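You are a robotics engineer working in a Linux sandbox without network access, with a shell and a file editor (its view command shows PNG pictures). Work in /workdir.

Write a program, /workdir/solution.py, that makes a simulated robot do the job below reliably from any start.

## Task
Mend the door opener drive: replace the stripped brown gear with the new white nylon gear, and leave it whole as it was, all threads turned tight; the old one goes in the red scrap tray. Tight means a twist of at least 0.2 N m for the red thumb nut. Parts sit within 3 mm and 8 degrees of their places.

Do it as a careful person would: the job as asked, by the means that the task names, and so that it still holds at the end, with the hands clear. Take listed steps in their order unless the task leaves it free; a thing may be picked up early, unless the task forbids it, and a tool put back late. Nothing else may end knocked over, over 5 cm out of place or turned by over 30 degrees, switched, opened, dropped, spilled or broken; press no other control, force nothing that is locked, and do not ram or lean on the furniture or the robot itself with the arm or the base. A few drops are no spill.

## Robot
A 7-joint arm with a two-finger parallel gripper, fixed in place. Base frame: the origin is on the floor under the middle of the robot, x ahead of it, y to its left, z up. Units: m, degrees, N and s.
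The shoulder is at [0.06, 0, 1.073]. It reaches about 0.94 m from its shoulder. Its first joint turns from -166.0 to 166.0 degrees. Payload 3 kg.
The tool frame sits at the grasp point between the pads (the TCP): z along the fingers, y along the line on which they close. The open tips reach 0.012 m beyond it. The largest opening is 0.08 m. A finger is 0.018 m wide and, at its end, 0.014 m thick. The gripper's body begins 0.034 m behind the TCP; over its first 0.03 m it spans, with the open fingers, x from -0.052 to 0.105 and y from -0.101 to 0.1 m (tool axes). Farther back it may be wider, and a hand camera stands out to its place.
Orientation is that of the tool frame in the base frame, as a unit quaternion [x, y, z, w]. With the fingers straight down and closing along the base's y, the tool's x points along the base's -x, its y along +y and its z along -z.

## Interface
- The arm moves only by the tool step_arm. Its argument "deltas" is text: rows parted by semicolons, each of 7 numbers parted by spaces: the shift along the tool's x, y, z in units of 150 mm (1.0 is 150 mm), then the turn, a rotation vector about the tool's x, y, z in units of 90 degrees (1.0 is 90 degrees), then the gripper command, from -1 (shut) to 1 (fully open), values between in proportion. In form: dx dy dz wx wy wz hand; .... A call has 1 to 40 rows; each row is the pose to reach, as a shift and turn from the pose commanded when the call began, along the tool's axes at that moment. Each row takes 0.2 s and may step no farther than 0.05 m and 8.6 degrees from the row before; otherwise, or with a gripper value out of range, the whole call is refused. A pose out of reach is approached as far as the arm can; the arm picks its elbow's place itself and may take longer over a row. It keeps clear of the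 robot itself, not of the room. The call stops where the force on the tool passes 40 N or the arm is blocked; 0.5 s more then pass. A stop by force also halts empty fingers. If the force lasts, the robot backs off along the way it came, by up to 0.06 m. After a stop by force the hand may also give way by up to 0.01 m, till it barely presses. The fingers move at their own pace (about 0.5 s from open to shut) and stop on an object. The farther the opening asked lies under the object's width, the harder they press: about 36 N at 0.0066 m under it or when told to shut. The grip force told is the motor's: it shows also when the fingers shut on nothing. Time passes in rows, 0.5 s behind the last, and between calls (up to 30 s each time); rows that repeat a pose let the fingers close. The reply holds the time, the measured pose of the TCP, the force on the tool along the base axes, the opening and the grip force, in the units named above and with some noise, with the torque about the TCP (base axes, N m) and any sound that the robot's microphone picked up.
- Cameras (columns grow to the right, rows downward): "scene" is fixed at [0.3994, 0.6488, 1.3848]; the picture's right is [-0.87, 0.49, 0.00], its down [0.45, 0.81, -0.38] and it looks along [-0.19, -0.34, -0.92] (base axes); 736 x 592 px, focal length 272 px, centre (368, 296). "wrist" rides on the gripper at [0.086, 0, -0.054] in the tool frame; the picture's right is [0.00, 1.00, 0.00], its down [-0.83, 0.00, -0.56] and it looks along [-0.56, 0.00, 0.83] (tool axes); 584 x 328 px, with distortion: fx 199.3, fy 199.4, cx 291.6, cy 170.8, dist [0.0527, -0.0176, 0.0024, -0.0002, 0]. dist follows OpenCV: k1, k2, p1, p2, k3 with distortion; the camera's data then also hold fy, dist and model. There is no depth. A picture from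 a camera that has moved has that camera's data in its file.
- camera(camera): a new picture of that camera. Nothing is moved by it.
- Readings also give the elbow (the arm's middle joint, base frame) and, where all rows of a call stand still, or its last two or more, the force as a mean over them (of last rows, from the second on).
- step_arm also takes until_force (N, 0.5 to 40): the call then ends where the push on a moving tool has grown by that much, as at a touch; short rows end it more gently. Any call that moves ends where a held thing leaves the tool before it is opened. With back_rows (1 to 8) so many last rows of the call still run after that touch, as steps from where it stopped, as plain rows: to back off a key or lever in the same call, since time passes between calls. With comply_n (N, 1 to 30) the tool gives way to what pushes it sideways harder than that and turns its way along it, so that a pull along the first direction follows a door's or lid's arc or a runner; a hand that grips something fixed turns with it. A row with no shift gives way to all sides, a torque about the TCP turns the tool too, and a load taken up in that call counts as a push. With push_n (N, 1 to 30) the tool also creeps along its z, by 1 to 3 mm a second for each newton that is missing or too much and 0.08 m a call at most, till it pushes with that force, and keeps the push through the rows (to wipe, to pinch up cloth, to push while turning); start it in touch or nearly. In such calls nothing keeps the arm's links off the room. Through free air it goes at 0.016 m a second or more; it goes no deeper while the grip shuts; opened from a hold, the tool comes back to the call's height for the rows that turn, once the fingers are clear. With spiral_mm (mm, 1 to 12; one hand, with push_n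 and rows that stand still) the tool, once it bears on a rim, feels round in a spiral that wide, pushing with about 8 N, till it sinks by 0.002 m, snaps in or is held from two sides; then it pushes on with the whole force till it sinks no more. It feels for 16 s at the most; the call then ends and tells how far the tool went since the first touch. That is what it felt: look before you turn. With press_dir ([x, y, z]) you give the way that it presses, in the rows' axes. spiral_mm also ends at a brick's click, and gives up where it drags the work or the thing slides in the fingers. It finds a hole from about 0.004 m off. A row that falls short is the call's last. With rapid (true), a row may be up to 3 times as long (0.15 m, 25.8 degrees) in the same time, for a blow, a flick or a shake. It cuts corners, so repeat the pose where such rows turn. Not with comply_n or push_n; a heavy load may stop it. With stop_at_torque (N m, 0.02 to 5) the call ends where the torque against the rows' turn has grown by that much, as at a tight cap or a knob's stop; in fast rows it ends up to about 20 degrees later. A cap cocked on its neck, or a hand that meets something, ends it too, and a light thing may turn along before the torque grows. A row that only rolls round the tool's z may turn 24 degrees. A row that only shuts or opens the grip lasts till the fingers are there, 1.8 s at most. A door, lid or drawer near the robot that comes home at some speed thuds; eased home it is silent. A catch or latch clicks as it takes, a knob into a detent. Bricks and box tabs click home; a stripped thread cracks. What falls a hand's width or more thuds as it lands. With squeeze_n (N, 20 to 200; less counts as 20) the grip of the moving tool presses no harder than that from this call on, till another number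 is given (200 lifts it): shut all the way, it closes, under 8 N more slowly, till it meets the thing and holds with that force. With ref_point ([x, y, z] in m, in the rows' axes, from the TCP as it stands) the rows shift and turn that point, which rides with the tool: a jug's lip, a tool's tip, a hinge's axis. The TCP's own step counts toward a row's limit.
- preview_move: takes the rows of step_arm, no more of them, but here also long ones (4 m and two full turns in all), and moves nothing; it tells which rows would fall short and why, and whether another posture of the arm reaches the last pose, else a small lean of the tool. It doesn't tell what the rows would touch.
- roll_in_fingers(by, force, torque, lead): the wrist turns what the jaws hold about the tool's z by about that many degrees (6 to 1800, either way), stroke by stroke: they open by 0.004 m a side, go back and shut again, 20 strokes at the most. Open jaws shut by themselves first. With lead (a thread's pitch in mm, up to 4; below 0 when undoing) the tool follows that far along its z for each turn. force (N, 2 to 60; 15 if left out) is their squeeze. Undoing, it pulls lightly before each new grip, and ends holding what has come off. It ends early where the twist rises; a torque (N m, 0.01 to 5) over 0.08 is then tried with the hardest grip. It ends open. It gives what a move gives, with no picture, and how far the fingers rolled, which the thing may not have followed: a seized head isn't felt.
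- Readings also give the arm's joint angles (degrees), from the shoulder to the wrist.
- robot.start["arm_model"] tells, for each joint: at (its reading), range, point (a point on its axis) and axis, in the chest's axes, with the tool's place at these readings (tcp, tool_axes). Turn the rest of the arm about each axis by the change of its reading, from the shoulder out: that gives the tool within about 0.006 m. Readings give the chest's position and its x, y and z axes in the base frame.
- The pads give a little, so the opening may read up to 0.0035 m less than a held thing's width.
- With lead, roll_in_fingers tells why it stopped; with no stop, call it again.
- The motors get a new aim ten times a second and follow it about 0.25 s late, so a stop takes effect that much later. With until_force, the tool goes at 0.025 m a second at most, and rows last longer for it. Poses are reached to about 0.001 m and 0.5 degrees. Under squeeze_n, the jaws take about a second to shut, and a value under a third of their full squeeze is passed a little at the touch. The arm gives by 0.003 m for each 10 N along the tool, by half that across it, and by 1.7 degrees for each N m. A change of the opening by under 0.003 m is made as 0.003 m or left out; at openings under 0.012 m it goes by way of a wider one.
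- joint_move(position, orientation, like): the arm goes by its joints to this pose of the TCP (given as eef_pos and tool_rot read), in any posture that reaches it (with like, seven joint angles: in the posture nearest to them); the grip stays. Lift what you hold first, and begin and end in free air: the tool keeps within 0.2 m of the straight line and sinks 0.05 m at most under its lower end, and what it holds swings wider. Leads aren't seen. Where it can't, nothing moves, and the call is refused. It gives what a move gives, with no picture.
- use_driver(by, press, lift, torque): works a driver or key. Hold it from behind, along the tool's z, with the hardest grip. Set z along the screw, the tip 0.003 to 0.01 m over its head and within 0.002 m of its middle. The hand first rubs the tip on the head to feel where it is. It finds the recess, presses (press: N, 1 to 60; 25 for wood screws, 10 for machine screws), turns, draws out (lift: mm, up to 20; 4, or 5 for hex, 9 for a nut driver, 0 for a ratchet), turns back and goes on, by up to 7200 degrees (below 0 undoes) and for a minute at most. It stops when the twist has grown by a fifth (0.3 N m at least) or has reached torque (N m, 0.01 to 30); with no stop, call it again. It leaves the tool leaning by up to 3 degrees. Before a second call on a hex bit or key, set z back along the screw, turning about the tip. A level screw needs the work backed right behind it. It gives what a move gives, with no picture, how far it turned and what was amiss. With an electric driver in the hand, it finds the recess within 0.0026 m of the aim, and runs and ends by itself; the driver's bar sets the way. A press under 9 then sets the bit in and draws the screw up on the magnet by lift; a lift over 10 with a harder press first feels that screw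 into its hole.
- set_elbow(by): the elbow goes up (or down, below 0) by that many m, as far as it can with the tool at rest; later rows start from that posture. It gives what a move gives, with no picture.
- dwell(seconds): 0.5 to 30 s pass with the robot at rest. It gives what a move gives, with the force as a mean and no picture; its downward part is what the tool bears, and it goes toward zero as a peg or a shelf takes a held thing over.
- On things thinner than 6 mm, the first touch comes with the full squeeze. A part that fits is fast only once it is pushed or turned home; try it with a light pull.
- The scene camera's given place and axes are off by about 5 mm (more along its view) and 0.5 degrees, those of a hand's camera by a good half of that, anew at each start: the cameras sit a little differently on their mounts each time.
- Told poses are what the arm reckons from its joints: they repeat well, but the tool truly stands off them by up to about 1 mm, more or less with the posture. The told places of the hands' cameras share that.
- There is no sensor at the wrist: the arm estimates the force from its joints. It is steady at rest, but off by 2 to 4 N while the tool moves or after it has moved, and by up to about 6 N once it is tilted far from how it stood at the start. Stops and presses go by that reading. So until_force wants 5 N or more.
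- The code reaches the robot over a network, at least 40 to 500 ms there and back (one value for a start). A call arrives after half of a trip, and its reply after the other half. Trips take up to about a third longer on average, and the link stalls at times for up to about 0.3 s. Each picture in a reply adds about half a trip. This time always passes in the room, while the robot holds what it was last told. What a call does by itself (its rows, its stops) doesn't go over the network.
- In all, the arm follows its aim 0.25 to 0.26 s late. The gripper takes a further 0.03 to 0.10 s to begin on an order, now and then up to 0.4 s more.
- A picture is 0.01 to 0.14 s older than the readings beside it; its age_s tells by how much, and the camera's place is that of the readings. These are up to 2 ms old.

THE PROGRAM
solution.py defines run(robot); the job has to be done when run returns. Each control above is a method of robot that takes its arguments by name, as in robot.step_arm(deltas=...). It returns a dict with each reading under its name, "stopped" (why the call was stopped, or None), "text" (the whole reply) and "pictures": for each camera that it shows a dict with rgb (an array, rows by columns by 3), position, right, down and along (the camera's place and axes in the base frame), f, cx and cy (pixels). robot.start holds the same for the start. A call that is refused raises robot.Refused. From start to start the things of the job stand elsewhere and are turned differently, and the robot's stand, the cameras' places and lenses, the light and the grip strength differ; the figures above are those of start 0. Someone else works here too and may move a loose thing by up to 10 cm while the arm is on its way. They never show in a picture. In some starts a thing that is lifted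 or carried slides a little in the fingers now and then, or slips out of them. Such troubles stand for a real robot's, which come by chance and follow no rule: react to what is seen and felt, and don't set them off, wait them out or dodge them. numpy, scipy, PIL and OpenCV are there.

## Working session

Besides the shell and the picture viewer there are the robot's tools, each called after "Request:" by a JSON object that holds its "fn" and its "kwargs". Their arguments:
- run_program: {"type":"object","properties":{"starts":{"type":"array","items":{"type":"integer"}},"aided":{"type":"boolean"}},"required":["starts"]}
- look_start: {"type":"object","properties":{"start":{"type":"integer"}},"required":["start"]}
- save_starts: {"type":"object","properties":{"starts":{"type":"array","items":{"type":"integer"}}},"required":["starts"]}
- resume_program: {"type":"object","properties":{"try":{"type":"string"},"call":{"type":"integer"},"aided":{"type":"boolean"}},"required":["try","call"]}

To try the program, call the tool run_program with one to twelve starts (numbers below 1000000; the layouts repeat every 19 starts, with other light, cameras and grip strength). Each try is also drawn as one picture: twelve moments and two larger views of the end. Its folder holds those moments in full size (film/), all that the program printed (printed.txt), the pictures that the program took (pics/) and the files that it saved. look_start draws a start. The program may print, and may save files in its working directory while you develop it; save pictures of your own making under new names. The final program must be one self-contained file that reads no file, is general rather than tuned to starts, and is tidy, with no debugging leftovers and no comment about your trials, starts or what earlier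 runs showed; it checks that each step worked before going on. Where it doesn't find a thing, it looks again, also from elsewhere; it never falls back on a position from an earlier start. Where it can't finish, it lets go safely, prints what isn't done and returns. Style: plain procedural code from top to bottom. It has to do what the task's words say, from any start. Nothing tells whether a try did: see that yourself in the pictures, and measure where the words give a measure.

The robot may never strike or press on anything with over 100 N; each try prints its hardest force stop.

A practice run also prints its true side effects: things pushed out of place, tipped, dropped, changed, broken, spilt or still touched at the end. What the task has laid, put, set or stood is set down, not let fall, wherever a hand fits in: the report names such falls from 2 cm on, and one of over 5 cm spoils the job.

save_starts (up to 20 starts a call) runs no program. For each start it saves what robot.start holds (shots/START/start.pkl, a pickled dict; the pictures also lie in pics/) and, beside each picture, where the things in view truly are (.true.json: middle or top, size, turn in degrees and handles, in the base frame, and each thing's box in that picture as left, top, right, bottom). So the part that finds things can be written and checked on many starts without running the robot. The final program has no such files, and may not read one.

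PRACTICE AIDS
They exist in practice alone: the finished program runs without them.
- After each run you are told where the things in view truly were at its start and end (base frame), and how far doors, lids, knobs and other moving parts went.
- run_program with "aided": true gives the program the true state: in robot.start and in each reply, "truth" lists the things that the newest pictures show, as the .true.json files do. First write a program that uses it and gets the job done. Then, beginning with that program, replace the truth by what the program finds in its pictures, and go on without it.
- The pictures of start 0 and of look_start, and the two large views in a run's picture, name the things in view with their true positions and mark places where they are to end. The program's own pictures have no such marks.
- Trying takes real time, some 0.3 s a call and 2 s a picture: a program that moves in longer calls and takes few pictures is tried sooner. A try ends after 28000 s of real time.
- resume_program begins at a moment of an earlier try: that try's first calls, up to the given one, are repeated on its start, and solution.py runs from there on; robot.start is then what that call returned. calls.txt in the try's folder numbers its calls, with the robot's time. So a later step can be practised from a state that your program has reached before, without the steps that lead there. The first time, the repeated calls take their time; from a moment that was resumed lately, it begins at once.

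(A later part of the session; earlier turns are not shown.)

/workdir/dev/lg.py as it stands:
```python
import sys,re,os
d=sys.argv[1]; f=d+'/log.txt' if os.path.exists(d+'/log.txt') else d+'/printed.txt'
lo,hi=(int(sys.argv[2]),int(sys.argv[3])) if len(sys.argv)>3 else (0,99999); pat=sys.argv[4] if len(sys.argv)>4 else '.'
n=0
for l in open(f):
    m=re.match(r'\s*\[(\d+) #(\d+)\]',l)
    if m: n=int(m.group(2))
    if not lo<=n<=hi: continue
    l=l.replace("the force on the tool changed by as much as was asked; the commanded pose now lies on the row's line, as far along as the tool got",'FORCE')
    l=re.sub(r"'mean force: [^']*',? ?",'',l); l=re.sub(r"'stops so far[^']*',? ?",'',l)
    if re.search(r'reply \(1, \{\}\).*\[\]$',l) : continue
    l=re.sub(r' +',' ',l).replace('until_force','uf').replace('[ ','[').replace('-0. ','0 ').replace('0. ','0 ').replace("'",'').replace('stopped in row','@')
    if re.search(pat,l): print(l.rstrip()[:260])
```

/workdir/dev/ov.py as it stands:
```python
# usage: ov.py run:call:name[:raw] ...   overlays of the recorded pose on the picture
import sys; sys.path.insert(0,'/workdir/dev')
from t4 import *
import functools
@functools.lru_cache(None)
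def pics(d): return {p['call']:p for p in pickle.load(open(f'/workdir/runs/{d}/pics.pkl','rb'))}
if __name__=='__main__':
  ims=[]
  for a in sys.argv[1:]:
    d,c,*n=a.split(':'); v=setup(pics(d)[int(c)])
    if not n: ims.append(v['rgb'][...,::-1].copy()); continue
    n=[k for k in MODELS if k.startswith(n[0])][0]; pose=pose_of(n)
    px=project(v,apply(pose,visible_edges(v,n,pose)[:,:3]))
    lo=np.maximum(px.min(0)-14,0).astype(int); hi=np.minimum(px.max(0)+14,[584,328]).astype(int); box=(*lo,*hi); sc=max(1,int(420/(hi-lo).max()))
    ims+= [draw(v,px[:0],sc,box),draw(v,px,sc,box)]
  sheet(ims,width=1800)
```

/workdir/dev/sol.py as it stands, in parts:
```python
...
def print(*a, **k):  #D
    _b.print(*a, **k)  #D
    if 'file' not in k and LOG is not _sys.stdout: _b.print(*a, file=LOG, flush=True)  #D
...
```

Request:
{"fn": "run_program", "kwargs": {"starts": [1,2,3,5,7,10,12,14], "aided": true}}

```text
start 1: the program ran to its end; ended at 403 s after 86 calls; force stops 0; side effects: opener nut0 is still touched; picture: runs/025_start1/film.png
truly, at the start (base frame, m): white nylon gear middle [0.787, 0.256, 0.754], turned -5.0 degrees; output gear middle [0.599, 0.374, 0.854], turned -44.0 degrees; gear bridge middle [0.58, 0.392, 0.858], turned -44.0 degrees; red thumb nut middle [0.515, 0.453, 0.873], turned -44.0 degrees; red thumb nut middle [0.644, 0.33, 0.873], turned -44.0 degrees; drive sprocket middle [0.599, 0.374, 0.879], turned -44.0 degrees; stripped brown gear middle [0.571, 0.4, 0.826], turned -44.0 degrees; scrap tray top [0.444, 0.55, 0.744], turned -45.0 degrees
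truly, at the end (base frame, m): white nylon gear middle [0.787, 0.256, 0.754], turned -5.0 degrees; output gear middle [0.598, 0.374, 0.854], turned -44.0 degrees; gear bridge middle [0.58, 0.392, 0.858], turned -44.0 degrees; red thumb nut middle [0.434, 0.376, 0.803], turned 56.0 degrees; red thumb nut middle [0.644, 0.33, 0.873], turned -44.0 degrees; drive sprocket middle [0.542, 0.262, 0.749], turned 50.0 degrees; stripped brown gear middle [0.571, 0.4, 0.826], turned -44.0 degrees; scrap tray top [0.444, 0.55, 0.744], turned -45.0 degrees; door opener drive middle [0.58, 0.392, 0.809], turned -44.0 degrees; red scrap tray middle [0.444, 0.55, 0.755], turned -45.0 degrees; leaflet middle [0.736, 0.568, 0.873], turned -49.0 degrees
truly, parts that move: motor pinion turns from 0 (shut) to 360 (open) degrees: 0 at the start, 0 to 0 on the way, 0 at the end
Traceback (most recent call last):
  File "solution.py", line 1513, in run
    try: bring(robot, name, 'tray' if name == 'brown gear' else 'bench'); debug('RIGHTED', name)
         ~~~~~^^^^^^^^^^^^^^^^^^^^^^^^^^^^^^^^^^^^^^^^^^^^^^^^^^^^^^^^^^
  File "solution.py", line 1388, in bring
    raise RuntimeError('the %s could not be brought to the %s' % (name, holder))
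RuntimeError: the motor-side nut could not be brought to the bench

During handling of the above exception, another exception occurred:

Traceback (most recent call last):
  File "solution.py", line 1515, in run
    debug('GAVE UP', name); recover(robot)
                            ~~~~~~~^^^^^^^
  File "solution.py", line 1358, in recover
    set_down(robot, name, 'bench')
    ~~~~~~~~^^^^^^^^^^^^^^^^^^^^^^
  File "solution.py", line 1241, in set_down
    tool = free_place(name) if holder == 'bench' else tray_place(name)
           ~~~~~~~~~~^^^^^^
  File "solution.py", line 948, in free_place
    raise RuntimeError('there is no free place for the %s' % name)
RuntimeError: there is no free place for the motor-side nut

start 2: the program ran to its end; ended at 181 s after 109 calls; force stops 0; side effects: opener sprocket is still touched; picture: runs/025_start2/film.png
truly, at the start (base frame, m): white nylon gear middle [0.61, 0.45, 0.754], turned -168.0 degrees; output gear middle [0.438, 0.538, 0.854], turned -38.0 degrees; gear bridge middle [0.417, 0.554, 0.858], turned -38.0 degrees; red thumb nut middle [0.347, 0.608, 0.873], turned -38.0 degrees; red thumb nut middle [0.488, 0.499, 0.873], turned -38.0 degrees; drive sprocket middle [0.438, 0.538, 0.879], turned -38.0 degrees; stripped brown gear middle [0.408, 0.561, 0.826], turned -38.0 degrees; scrap tray top [0.19, 0.629, 0.744], turned -35.0 degrees; motor pinion middle [0.378, 0.584, 0.819], turned to 0.0 degrees (shut 0.0, open 360.0); door opener drive middle [0.417, 0.554, 0.809], turned -38.0 degrees; red scrap tray middle [0.19, 0.629, 0.755], turned -35.0 degrees
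truly, at the end (base frame, m): white nylon gear middle [0.61, 0.45, 0.754], turned -168.0 degrees; output gear middle [0.438, 0.538, 0.854], turned -37.0 degrees; gear bridge middle [0.417, 0.554, 0.858], turned -38.0 degrees; thrust collar middle [0.408, 0.561, 0.846], turned -38.0 degrees; red thumb nut middle [0.347, 0.608, 0.873], turned -38.0 degrees; red thumb nut middle [0.488, 0.499, 0.873], turned -38.0 degrees; drive sprocket middle [0.433, 0.371, 0.834], turned -11.0 degrees; stripped brown gear middle [0.408, 0.561, 0.826], turned -38.0 degrees; scrap tray top [0.19, 0.629, 0.744], turned -35.0 degrees; door opener drive middle [0.417, 0.554, 0.809], turned -38.0 degrees; motor pinion middle [0.378, 0.584, 0.819], turned to -0.0 degrees (shut 0.0, open 360.0); red scrap tray middle [0.19, 0.629, 0.755], turned -35.0 degrees
truly, parts that move: motor pinion turns from 0 (shut) to 360 (open) degrees: 0 at the start, 0 to 0 on the way, -0 at the end
Traceback (most recent call last):
  File "solution.py", line 1513, in run
    try: bring(robot, name, 'tray' if name == 'brown gear' else 'bench'); debug('RIGHTED', name)
         ~~~~~^^^^^^^^^^^^^^^^^^^^^^^^^^^^^^^^^^^^^^^^^^^^^^^^^^^^^^^^^^
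  File "solution.py", line 1388, in bring
    raise RuntimeError('the %s could not be brought to the %s' % (name, holder))
RuntimeError: the sprocket could not be brought to the bench

During handling of the above exception, another exception occurred:

Traceback (most recent call last):
  File "solution.py", line 1515, in run
    debug('GAVE UP', name); recover(robot)
                            ~~~~~~~^^^^^^^
  File "solution.py", line 1358, in recover
    set_down(robot, name, 'bench')
    ~~~~~~~~^^^^^^^^^^^^^^^^^^^^^^
  File "solution.py", line 1242, in set_down
    hover(robot, tool, 0.03)
    ~~~~~^^^^^^^^^^^^^^^^^^^
  File "solution.py", line 812, in hover
    travel(robot, raised(tool, lift_to_clear(tool, height)))
    ~~~~~~^^^^^^^^^^^^^^^^^^^^^^^^^^^^^^^^^^^^^^^^^^^^^^^^^^
  File "solution.py", line 801, in travel
    move(robot, waypoint)
    ~~~~^^^^^^^^^^^^^^^^^
  File "solution.py", line 748, in move
    raise RuntimeError('the arm did not reach its aim')
RuntimeError: the arm did not reach its aim

start 3: the program ran to its end; ended at 1660 s after 637 calls; force stops 0; side effects: opener sprocket is still touched; picture: runs/025_start3/film.png
truly, at the start (base frame, m): white nylon gear middle [0.762, 0.305, 0.754], turned -123.0 degrees; output gear middle [0.601, 0.535, 0.854], turned -38.0 degrees; gear bridge middle [0.581, 0.551, 0.858], turned -38.0 degrees; red thumb nut middle [0.511, 0.606, 0.873], turned -38.0 degrees; red thumb nut middle [0.651, 0.496, 0.873], turned -38.0 degrees; drive sprocket middle [0.602, 0.534, 0.879], turned -38.0 degrees; stripped brown gear middle [0.572, 0.558, 0.826], turned -38.0 degrees; scrap tray top [0.404, 0.729, 0.744], turned -19.0 degrees
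truly, at the end (base frame, m): white nylon gear middle [0.762, 0.305, 0.754], turned -123.0 degrees; output gear middle [0.542, 0.445, 0.767], turned -23.0 degrees; gear bridge middle [0.562, 0.318, 0.746], turned 138.0 degrees; thrust collar middle [0.409, 0.562, 0.746], turned 14.0 degrees; red thumb nut middle [0.343, 0.561, 0.749], turned 159.0 degrees; red thumb nut middle [0.653, 0.312, 0.749], turned 167.0 degrees; drive sprocket middle [0.427, 0.502, 0.832], turned -108.0 degrees; stripped brown gear middle [0.402, 0.724, 0.758], turned -176.0 degrees; scrap tray top [0.404, 0.73, 0.744], turned -18.0 degrees; motor pinion middle [0.542, 0.582, 0.819], turned to 0.0 degrees (shut 0.0, open 360.0); door opener drive middle [0.581, 0.551, 0.809], turned -38.0 degrees; red scrap tray middle [0.404, 0.73, 0.755], turned -18.0 degrees
truly, parts that move: motor pinion turns from 0 (shut) to 360 (open) degrees: 0 at the start, 0 to 0 on the way, 0 at the end
Traceback (most recent call last):
  File "solution.py", line 1513, in run
    try: bring(robot, name, 'tray' if name == 'brown gear' else 'bench'); debug('RIGHTED', name)
         ~~~~~^^^^^^^^^^^^^^^^^^^^^^^^^^^^^^^^^^^^^^^^^^^^^^^^^^^^^^^^^^
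  File "solution.py", line 1388, in bring
    raise RuntimeError('the %s could not be brought to the %s' % (name, holder))
RuntimeError: the sprocket could not be brought to the bench

During handling of the above exception, another exception occurred:

Traceback (most recent call last):
  File "solution.py", line 1515, in run
    debug('GAVE UP', name); recover(robot)
                            ~~~~~~~^^^^^^^
  File "solution.py", line 1358, in recover
    set_down(robot, name, 'bench')
    ~~~~~~~~^^^^^^^^^^^^^^^^^^^^^^
  File "solution.py", line 1242, in set_down
    hover(robot, tool, 0.03)
    ~~~~~^^^^^^^^^^^^^^^^^^^
  File "solution.py", line 812, in hover
    travel(robot, raised(tool, lift_to_clear(tool, height)))
    ~~~~~~^^^^^^^^^^^^^^^^^^^^^^^^^^^^^^^^^^^^^^^^^^^^^^^^^^
  File "solution.py", line 801, in travel
    move(robot, waypoint)
    ~~~~^^^^^^^^^^^^^^^^^
  File "solution.py", line 748, in move
    raise RuntimeError('the arm did not reach its aim')
RuntimeError: the arm did not reach its aim

start 5: the program ran to its end; ended at 1493 s after 642 calls; force stops 0; side effects: none; picture: runs/025_start5/film.png
truly, at the start (base frame, m): white nylon gear middle [0.73, 0.398, 0.754], turned -47.0 degrees; output gear middle [0.546, 0.462, 0.854], turned -47.0 degrees; gear bridge middle [0.528, 0.481, 0.858], turned -47.0 degrees; red thumb nut middle [0.468, 0.546, 0.873], turned -47.0 degrees; red thumb nut middle [0.589, 0.415, 0.873], turned -47.0 degrees; drive sprocket middle [0.546, 0.461, 0.879], turned -47.0 degrees; stripped brown gear middle [0.52, 0.489, 0.826], turned -47.0 degrees; scrap tray top [0.396, 0.672, 0.744], turned -78.0 degrees
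truly, at the end (base frame, m): 
truly, parts that move: motor pinion turns from 0 (shut) to 360 (open) degrees: 0 at the start, 0 to 0 on the way, 0 at the end

start 7: the program ran to its end; ended at 394 s after 132 calls; force stops 0; side effects: opener nut0 is still touched; picture: runs/025_start7/film.png
truly, at the start (base frame, m): white nylon gear middle [0.603, -0.203, 0.754], turned -90.0 degrees; output gear middle [0.623, 0.07, 0.854], turned -76.0 degrees; gear bridge middle [0.617, 0.095, 0.858], turned -76.0 degrees; red thumb nut middle [0.595, 0.181, 0.873], turned -76.0 degrees; red thumb nut middle [0.639, 0.009, 0.873], turned -76.0 degrees; drive sprocket middle [0.623, 0.069, 0.879], turned -76.0 degrees; stripped brown gear middle [0.614, 0.107, 0.826], turned -76.0 degrees; scrap tray top [0.53, 0.399, 0.744], turned -43.0 degrees; red scrap tray middle [0.53, 0.399, 0.755], turned -43.0 degrees
truly, at the end (base frame, m): white nylon gear middle [0.603, -0.203, 0.754], turned -90.0 degrees; output gear middle [0.623, 0.07, 0.854], turned -76.0 degrees; gear bridge middle [0.617, 0.095, 0.858], turned -76.0 degrees; red thumb nut middle [0.562, 0.263, 0.873], turned -43.0 degrees; red thumb nut middle [0.639, 0.009, 0.873], turned -76.0 degrees; drive sprocket middle [0.481, -0.139, 0.755], turned 151.0 degrees; stripped brown gear middle [0.614, 0.107, 0.826], turned -76.0 degrees; door opener drive middle [0.617, 0.095, 0.809], turned -76.0 degrees; red scrap tray middle [0.53, 0.399, 0.755], turned -43.0 degrees; leaflet middle [0.838, 0.218, 0.873], turned -95.0 degrees
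truly, parts that move: motor pinion turns from 0 (shut) to 360 (open) degrees: 0 at the start, 0 to 0 on the way, 0 at the end
Traceback (most recent call last):
  File "solution.py", line 1510, in run
    try: toss(robot, name, rng, rng.random() < deck)
         ~~~~^^^^^^^^^^^^^^^^^^^^^^^^^^^^^^^^^^^^^^^
  File "solution.py", line 1498, in toss
    hover(robot, tool, h); move(robot, raised(tool, h))
    ~~~~~^^^^^^^^^^^^^^^^
  File "solution.py", line 812, in hover
    travel(robot, raised(tool, lift_to_clear(tool, height)))
    ~~~~~~^^^^^^^^^^^^^^^^^^^^^^^^^^^^^^^^^^^^^^^^^^^^^^^^^^
  File "solution.py", line 801, in travel
    move(robot, waypoint)
    ~~~~^^^^^^^^^^^^^^^^^
  File "solution.py", line 743, in move
    stopped = send(robot, part + part[-1:])
  File "solution.py", line 730, in send
    stopped = note(robot.step_arm(deltas=deltas, **options))
                   ~~~~~~~~~~~~~~^^^^^^^^^^^^^^^^^^^^^^^^^^
Refused: row 1 steps farther than a row can; nothing moved

start 10: the program ran to its end; ended at 1523 s after 580 calls; force stops 0; side effects: none; picture: runs/025_start10/film.png
truly, at the start (base frame, m): white nylon gear middle [0.698, 0.317, 0.754], turned -163.0 degrees; output gear middle [0.595, 0.458, 0.854], turned -41.0 degrees; gear bridge middle [0.576, 0.475, 0.858], turned -41.0 degrees; red thumb nut middle [0.509, 0.534, 0.873], turned -41.0 degrees; red thumb nut middle [0.643, 0.417, 0.873], turned -41.0 degrees; drive sprocket middle [0.595, 0.458, 0.879], turned -41.0 degrees; stripped brown gear middle [0.567, 0.483, 0.826], turned -41.0 degrees; scrap tray top [0.322, 0.613, 0.744], turned -54.0 degrees; motor pinion middle [0.538, 0.508, 0.819], turned to 0.0 degrees (shut 0.0, open 360.0); door opener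 drive middle [0.576, 0.475, 0.809], turned -41.0 degrees
truly, at the end (base frame, m): white nylon gear middle [0.643, 0.312, 0.754], turned 39.0 degrees; output gear middle [0.391, 0.477, 0.767], turned -45.0 degrees; gear bridge middle [0.429, 0.327, 0.746], turned -43.0 degrees; thrust collar middle [0.453, 0.444, 0.746], turned -14.0 degrees; red thumb nut middle [0.437, 0.462, 0.749], turned -40.0 degrees; red thumb nut middle [0.604, 0.297, 0.749], turned -134.0 degrees; drive sprocket middle [0.515, 0.37, 0.749], turned 28.0 degrees; door opener drive middle [0.576, 0.475, 0.809], turned -41.0 degrees
truly, parts that move: motor pinion turns from 0 (shut) to 360 (open) degrees: 0 at the start, 0 to 0 on the way, 0 at the end

start 12: the program ran to its end; ended at 2702 s after 1481 calls; force stops 0; side effects: none; picture: runs/025_start12/film.png
truly, at the start (base frame, m): white nylon gear middle [0.791, 0.202, 0.754], turned -112.0 degrees; output gear middle [0.685, 0.345, 0.854], turned -52.0 degrees; gear bridge middle [0.669, 0.366, 0.858], turned -52.0 degrees; red thumb nut middle [0.614, 0.436, 0.873], turned -52.0 degrees; red thumb nut middle [0.724, 0.296, 0.873], turned -52.0 degrees; drive sprocket middle [0.685, 0.345, 0.879], turned -52.0 degrees; stripped brown gear middle [0.662, 0.375, 0.826], turned -52.0 degrees; scrap tray top [0.572, 0.588, 0.744], turned -86.0 degrees
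truly, at the end (base frame, m): white nylon gear middle [0.807, 0.156, 0.754], turned -104.0 degrees; gear bridge middle [0.541, 0.255, 0.746], turned 132.0 degrees; thrust collar middle [0.607, 0.279, 0.746], turned 157.0 degrees; red thumb nut middle [0.654, 0.185, 0.749], turned -36.0 degrees; red thumb nut middle [0.702, 0.138, 0.749], turned -156.0 degrees; door opener drive middle [0.669, 0.366, 0.809], turned -52.0 degrees; leaflet middle [0.91, 0.596, 0.873], turned -52.0 degrees
truly, parts that move: motor pinion turns from 0 (shut) to 360 (open) degrees: 0 at the start, 0 to 0 on the way, 0 at the end

start 14: the program ran to its end; ended at 985 s after 300 calls; force stops 1, the hardest at 40 N; side effects: opener collar is still touched; picture: runs/025_start14/film.png
truly, at the start (base frame, m): white nylon gear middle [0.562, 0.217, 0.754], turned -42.0 degrees; output gear middle [0.479, 0.431, 0.854], turned -45.0 degrees; gear bridge middle [0.46, 0.45, 0.858], turned -45.0 degrees; red thumb nut middle [0.398, 0.513, 0.873], turned -45.0 degrees; red thumb nut middle [0.523, 0.387, 0.873], turned -45.0 degrees; drive sprocket middle [0.479, 0.431, 0.879], turned -45.0 degrees; stripped brown gear middle [0.452, 0.458, 0.826], turned -45.0 degrees; scrap tray top [0.207, 0.552, 0.744], turned -36.0 degrees; motor pinion middle [0.425, 0.485, 0.819], turned to 0.0 degrees (shut 0.0, open 360.0); door opener drive middle [0.46, 0.45, 0.809], turned -45.0 degrees; red scrap tray middle [0.207, 0.552, 0.755], turned -36.0 degrees
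truly, at the end (base frame, m): white nylon gear middle [0.562, 0.217, 0.754], turned -42.0 degrees; output gear middle [0.57, 0.542, 0.767], turned -36.0 degrees; gear bridge middle [0.281, 0.36, 0.746], turned -45.0 degrees; thrust collar middle [0.399, 0.343, 0.798], turned 92.0 degrees; red thumb nut middle [0.342, 0.688, 0.749], turned -165.0 degrees; red thumb nut middle [0.643, 0.282, 0.749], turned 120.0 degrees; drive sprocket middle [0.415, 0.318, 0.749], turned 32.0 degrees; stripped brown gear middle [0.452, 0.458, 0.826], turned -45.0 degrees; scrap tray top [0.207, 0.552, 0.744], turned -36.0 degrees; door opener drive middle [0.46, 0.45, 0.809], turned -45.0 degrees; motor pinion middle [0.425, 0.485, 0.819], turned to 0.0 degrees (shut 0.0, open 360.0); red scrap tray middle [0.207, 0.552, 0.755], turned -36.0 degrees; leaflet middle [0.686, 0.641, 0.873], turned -40.0 degrees
truly, parts that move: motor pinion turns from 0 (shut) to 360 (open) degrees: 0 at the start, 0 to 0 on the way, 0 at the end
Traceback (most recent call last):
  File "solution.py", line 1513, in run
    try: bring(robot, name, 'tray' if name == 'brown gear' else 'bench'); debug('RIGHTED', name)
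         ~~~~~^^^^^^^^^^^^^^^^^^^^^^^^^^^^^^^^^^^^^^^^^^^^^^^^^^^^^^^^^^
  File "solution.py", line 1388, in bring
    raise RuntimeError('the %s could not be brought to the %s' % (name, holder))
RuntimeError: the collar could not be brought to the bench

During handling of the above exception, another exception occurred:

Traceback (most recent call last):
  File "solution.py", line 1515, in run
    debug('GAVE UP', name); recover(robot)
                            ~~~~~~~^^^^^^^
  File "solution.py", line 1358, in recover
    set_down(robot, name, 'bench')
    ~~~~~~~~^^^^^^^^^^^^^^^^^^^^^^
  File "solution.py", line 1241, in set_down
    tool = free_place(name) if holder == 'bench' else tray_place(name)
           ~~~~~~~~~~^^^^^^
  File "solution.py", line 948, in free_place
    raise RuntimeError('there is no free place for the %s' % name)
RuntimeError: there is no free place for the collar
```

```bash
cd /workdir; cat > dev/sm.py <<'E'
# compact story of a run
import sys,re
for d in sys.argv[1:]:
    out=[]; 
    for l in open('/workdir/runs/%s/log.txt'%d.replace('runs/','')):
        m=re.match(r'\s*\[(\d+) #(\d+)\]\s*(.*)',l)
        if not m: continue
        c,t=m.group(2),m.group(3); f=[float(x) for x in re.findall(r'-?\d+\.?\d*(?:e[-+]\d+)?',t)]; w=None
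        if t.startswith('TOSSED'): w='\n  '+t[7:17]+':'
        elif t.startswith('study'): w='S%s(t%.0f%s,%.2f)'%(c,f[3],',b%.0f'%f[4] if f[4]>1 else '',f[5]) if f[5]>0.35 else 's'
        elif t.startswith('fallen grip'): w='G(l%.0f)'%(f[3]**2+f[4]**2)**.5
        elif t.startswith('mishap'): w='!%s %s'%(c if not out or t[7:34] not in out[-1] else '',t[7:34])
        elif t.startswith('RIGHTED'): w='OK'
        elif t.startswith('GAVE'): w='GAVEUP'
        elif t.startswith('FOREARM') and f[0]<5: w='FA%.0f'%f[0]
        if w and not (out and w==out[-1] and w!='s'): out.append(w)
    print(d,' '.join(out))
E
python3 dev/sm.py runs/025*
```

```text
runs/025_start1 
  sprocket 6: S37(t1,0.80) OK 
  motor-side: S73(t90,0.88) G(l0) !80 there is no free place for  ! there is no free place for  GAVEUP
runs/025_start10 
  sprocket 6: S39(t0,0.83) OK 
  motor-side: S76(t0,0.87) OK 
  output-sid: S110(t3,b123,0.78) G(l0) S139(t0,0.95) OK 
  bridge 0 1: S175(t1,0.91) OK 
  output gea: S210(t0,0.88) OK 
  collar 73.: s S254(t121,b62,0.36) !258 the collar was not found OK 
  brown gear: S300(t0,b65,0.77) G(l20) S327(t0,0.78) OK 
  sprocket 3: S355(t0,b70,0.71) G(l0) S383(t0,0.81) OK 
  white gear: S413(t180,0.92) G(l30) S441(t180,0.92) G(l30) S471(t180,0.87) G(l30) S503(t180,0.92) G(l30) S533(t180,0.92) G(l30) S562(t180,0.92) G(l30) GAVEUP
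runs/025_start12 
  sprocket 6: S42(t1,0.74) OK 
  motor-side: S78(t6,b123,0.74) G(l0) S105(t0,0.93) OK 
  output-sid: S141(t90,0.89) G(l30) S165(t90,0.91) G(l30) S189(t0,0.93) OK 
  bridge 0 7: S226(t1,0.92) OK 
  output gea: s s s s s !308 the output gear was not fou s S345(t114,0.38) s s !377 the output gear was not fou s S413(t114,0.38) s s !444 the output gear was not fou s S480(t114,0.37) s s s !526 the output gear was not fou s S562(t114,0.38) s s s !607 the output gear was not fou s S643(t114,0.38) s s s !687 the output gear was not fou GAVEUP 
  collar 66.: S717(t90,0.79) !717 the hand cannot get at the  S730(t1,0.87) OK 
  brown gear: S765(t128,0.61) G(l20) !772 the fingers missed the brow S795(t128,0.54) S809(t0,0.45) S825(t0,0.75) OK 
  sprocket 3: S878(t114,b8,0.49) s S907(t122,b10,0.49) s S932(t111,b7,0.38) S944(t103,0.45) s !956 the sprocket was not found S983(t116,b9,0.51) S997(t113,b7,0.46) s S1022(t107,b5,0.39) s s !1046 the sprocket was not found S1071(t116,b9,0.50) S1085(t113,b6,0.44) S1097(t116,b9,0.49) S1113(t111,b6,0.38) s s S1152(t114,b11,0.36) !1154 the sprocket was not found S1179(t115,b9,0.50) S1193(t112,b7,0.44) S1205(t115,b10,0.49) s s S1245(t60,b4,0.42) s !1258 the sprocket was not found S1285(t116,b9,0.50) S1302(t116,b10,0.50) s s S1343(t116,b13,0.36) S1354(t87,b4,0.43) !1356 the sprocket was not found S1384(t116,b9,0.50) S1398(t106,0.43) S1410(t116,b11,0.50) s s S1450(t61,b3,0.36) !1454 the sprocket was not found GAVEUP 
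  white gear: S1478(t0,0.90) OK
runs/025_start14 
  sprocket 6: S36(t1,0.84) OK 
  motor-side: S72(t90,0.88) G(l40) S96(t90,0.93) G(l30) S121(t0,0.93) OK 
  output-sid: S157(t90,0.84) G(l30) S181(t0,0.95) OK !198 in toss a move was stopped: OK 
  output gea: S236(t0,0.81) OK 
  collar 50.: S265(t90,0.86) !265 the hand cannot get at the  S276(t90,0.89) !276 the hand cannot get at the  S288(t90,0.89) G(l20) !296 there is no free place for  ! there is no free place for  GAVEUP
runs/025_start2 
  sprocket 5: S42(t180,0.88) G(l30) S69(t67,b54,0.39) S81(t180,0.90) G(l30) !88 row 1 steps farther than a  !92 the arm did not reach its a ! the arm did not reach its a GAVEUP
runs/025_start3 
  sprocket 5: S41(t180,0.71) G(l30) S72(t180,0.85) G(l30) S99(t180,0.84) G(l30) S125(t180,0.86) G(l30) S151(t180,0.86) G(l30) S178(t180,0.86) G(l30) GAVEUP 
  motor-side: S228(t180,0.72) G(l30) S255(t90,0.91) G(l10) S281(t0,0.95) OK 
  output-sid: S316(t180,0.84) G(l30) S342(t90,0.91) G(l30) S368(t0,0.94) OK 
  bridge 0 7: S405(t0,0.93) G(l0) !411 the fingers met something o s S437(t0,0.92) OK 
  output gea: S468(t0,0.84) OK 
  collar 54.: S498(t1,0.89) OK 
  brown gear: S530(t0,0.60) OK s S579(t180,0.86) 
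  sprocket 4: S604(t180,0.85) G(l30) !613 the arm did not reach its a ! the arm did not reach its a GAVEUP
runs/025_start5 
  sprocket 6: S36(t0,0.73) OK 
  motor-side: S72(t180,0.84) G(l30) S99(t90,0.92) G(l30) S123(t0,0.94) OK 
  output-sid: S160(t180,0.77) G(l20) S184(t90,0.92) G(l15) S208(t0,0.94) OK !223 in toss the arm did not rea OK 
  output gea: S259(t0,0.88) OK 
  collar 31.: S288(t90,b68,0.84) G(l10) !291 the fingers met something o S305(t90,b68,0.85) G(l5) S332(t0,0.92) OK 
  brown gear: S365(t128,0.55) S379(t0,b67,0.67) G(l5) S406(t0,0.73) OK 
  sprocket 6: S435(t180,0.85) G(l25) S461(t180,0.80) G(l30) S489(t180,0.79) G(l30) S516(t180,0.78) G(l30) S544(t180,0.80) G(l30) S572(t180,0.80) G(l30) GAVEUP 
  white gear: S615(t90,0.92) G(l5) S638(t0,0.93) OK
runs/025_start7 
  sprocket 5: S41(t180,0.89) G(l30) S68(t180,0.84) G(l30) !77 the sprocket slipped S92(t124,0.80) G(l30) !98 the arm did not reach its a ! the arm did not reach its a GAVEUP
```

```bash
cd /workdir; python3 dev/st.py 025_start12:345:765:795:878 025_start10:254 025_start3:405:530 025_start5:365:379 025_start14:265 025_start12:717 025_start2:69 -e; python3 dev/lg.py runs/025_start2 81 97 | cut -c1-250; python3 dev/lg.py runs/025_start14 195 199| cut -c1-250; python3 dev/lg.py runs/025_start3 405 411| cut -c1-200; python3 dev/lg.py runs/025_start10 413 428| cut -c1-200
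```

```text
 [142 #81] study sprocket [435.64 378.38 755.59] tilt 180.00 bottom 0.00 overlap 0.90
 [142 #81] fallen grip [0.53 45.15 0.76 27.37 -12.28 20.68] 58.56
 [153 #84] reply (18, {uf: 8}) z 757.4 F [1.7, -2.8, 1.5] T [0.32, 0.22, 0.15] open 59.0 g 0.10 []
 [162 #88] reply (21, {}) z 838.4 F [0.2, -1.5, 0.4] T [0.06, 0.32, -0.01] open 41.9 g 38.00 [out of reach, approached as far as the arm can: row 12 (row 12: joint 6 at its end (1 is at the shoulder); short by 0.002 m and 7.0 degrees)]
 [162 #88] mishap row 1 steps farther than a row can; nothing moved
 [164 #90] reply (13, {}) z 839.2 F [0.6, -3.1, -0.9] T [0.21, 0.08, 0.2] open 41.9 g 37.50 [out of reach, approached as far as the arm can: row 1 (row 1: joint 6 at its end (1 is at the shoulder); short by 0.002 m and 5.0 degrees)]
 [165 #91] reply (13, {}) z 840.2 F [1.8, -0.2, 2.1] T [-0.04, 0.29, 0.19] open 41.9 g 38.50 [out of reach, approached as far as the arm can: row 1 (row 1: joint 6 at its end (1 is at the shoulder); short by 0.003 m and 5.0 degrees)]
 [166 #92] reply (12, {}) z 840.7 F [-0.1, -2.2, -2.4] T [0.26, 0.08, 0.05] open 41.9 g 37.70 [out of reach, approached as far as the arm can: row 1 (row 1: joint 6 at its end (1 is at the shoulder); short by 0.002 m and 6.0 degrees)]
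 [166 #92] mishap the arm did not reach its aim
 [168 #94] reply (12, {}) z 840.4 F [1.9, -0.7, -1.1] T [0.06, 0.31, 0.16] open 41.9 g 38.10 [out of reach, approached as far as the arm can: row 1 (row 1: joint 6 at its end (1 is at the shoulder); short by 0.002 m and 6.0 degrees)]
 [169 #95] reply (12, {}) z 840.6 F [2.2, -2.5, -1.1] T [0.12, 0.34, 0.28] open 41.9 g 37.80 [out of reach, approached as far as the arm can: row 1 (row 1: joint 6 at its end (1 is at the shoulder); short by 0.002 m and 5.0 degrees)]
 [170 #96] reply (12, {}) z 840.6 F [1.8, -2.6, -1.1] T [0.25, 0.17, 0.25] open 41.9 g 38.50 [out of reach, approached as far as the arm can: row 1 (row 1: joint 6 at its end (1 is at the shoulder); short by 0.002 m and 5.0 degrees)]
 [170 #96] mishap the arm did not reach its aim
 [729 #198] reply (2, {}) z 854.0 F [0.5, -0.2, 0.3] T [0.2, -0.25, 0.13] open 35.9 g 19.70 [@ 2: the force on the tool passed its limit at 40 N (the readings are from after the stop); the commanded pose is now the measured one]
 [729 #198] mishap in toss a move was stopped: @ 2: the force on the tool passed its limit at 40 N (the readings are from after the stop); the commanded pose is now the measured one
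 [1207 #405] study bridge [531.91 363.69 746.97] tilt 0.35 bottom 0.00 overlap 0.93
 [1207 #405] label [8.222543716430664, 0.0, 0.0, 3.2471110820770264]
 [1212 #408] inspect bridge bench [-2.01 13.25 1.02 0 0 -0.06] edges 0.43
 [1212 #408] fallen grip [0.6 37.62 0.75 0 0 100.49] 52.13
 [1224 #411] reply (18, {uf: 8}) z 765.0 F [-0.5, 2.2, -0.2] T [-0.33, -0.04, -0.32] open 51.8 g 0.10 ["@ 16: FORCE"]
 [1224 #411] mishap the fingers met something over the bridge
 [1156 #413] study white gear [683.75 315.13 762.55] tilt 179.82 bottom 0.00 overlap 0.92
 [1156 #413] fallen grip [0.7 26.73 0.77 27.23 -12.59 38.46] 69.36
 [1171 #417] reply (18, {uf: 8}) z 765.7 F [0.9, -0.6, 1.4] T [-0.3, 0.12, -0.01] open 69.8 g 0.10 []
 [1186 #423] reply (13, {uf: 8}) z 783.0 F [4.0, -1.5, 1.6] T [-0.23, 0.28, 0.25] open 53.0 g 39.30 []
 [1191 #424] reply (35, {uf: 6}) z 769.9 F [2.6, -2.2, 1.6] T [-0.11, 0.17, 0.17] open 53.0 g 39.30 ["@ 17: FORCE"]
 [1191 #424] set down white gear True high by 0.88
 [1196 #428] blob white gear [0.64 0.32 0.75] 0.63
```

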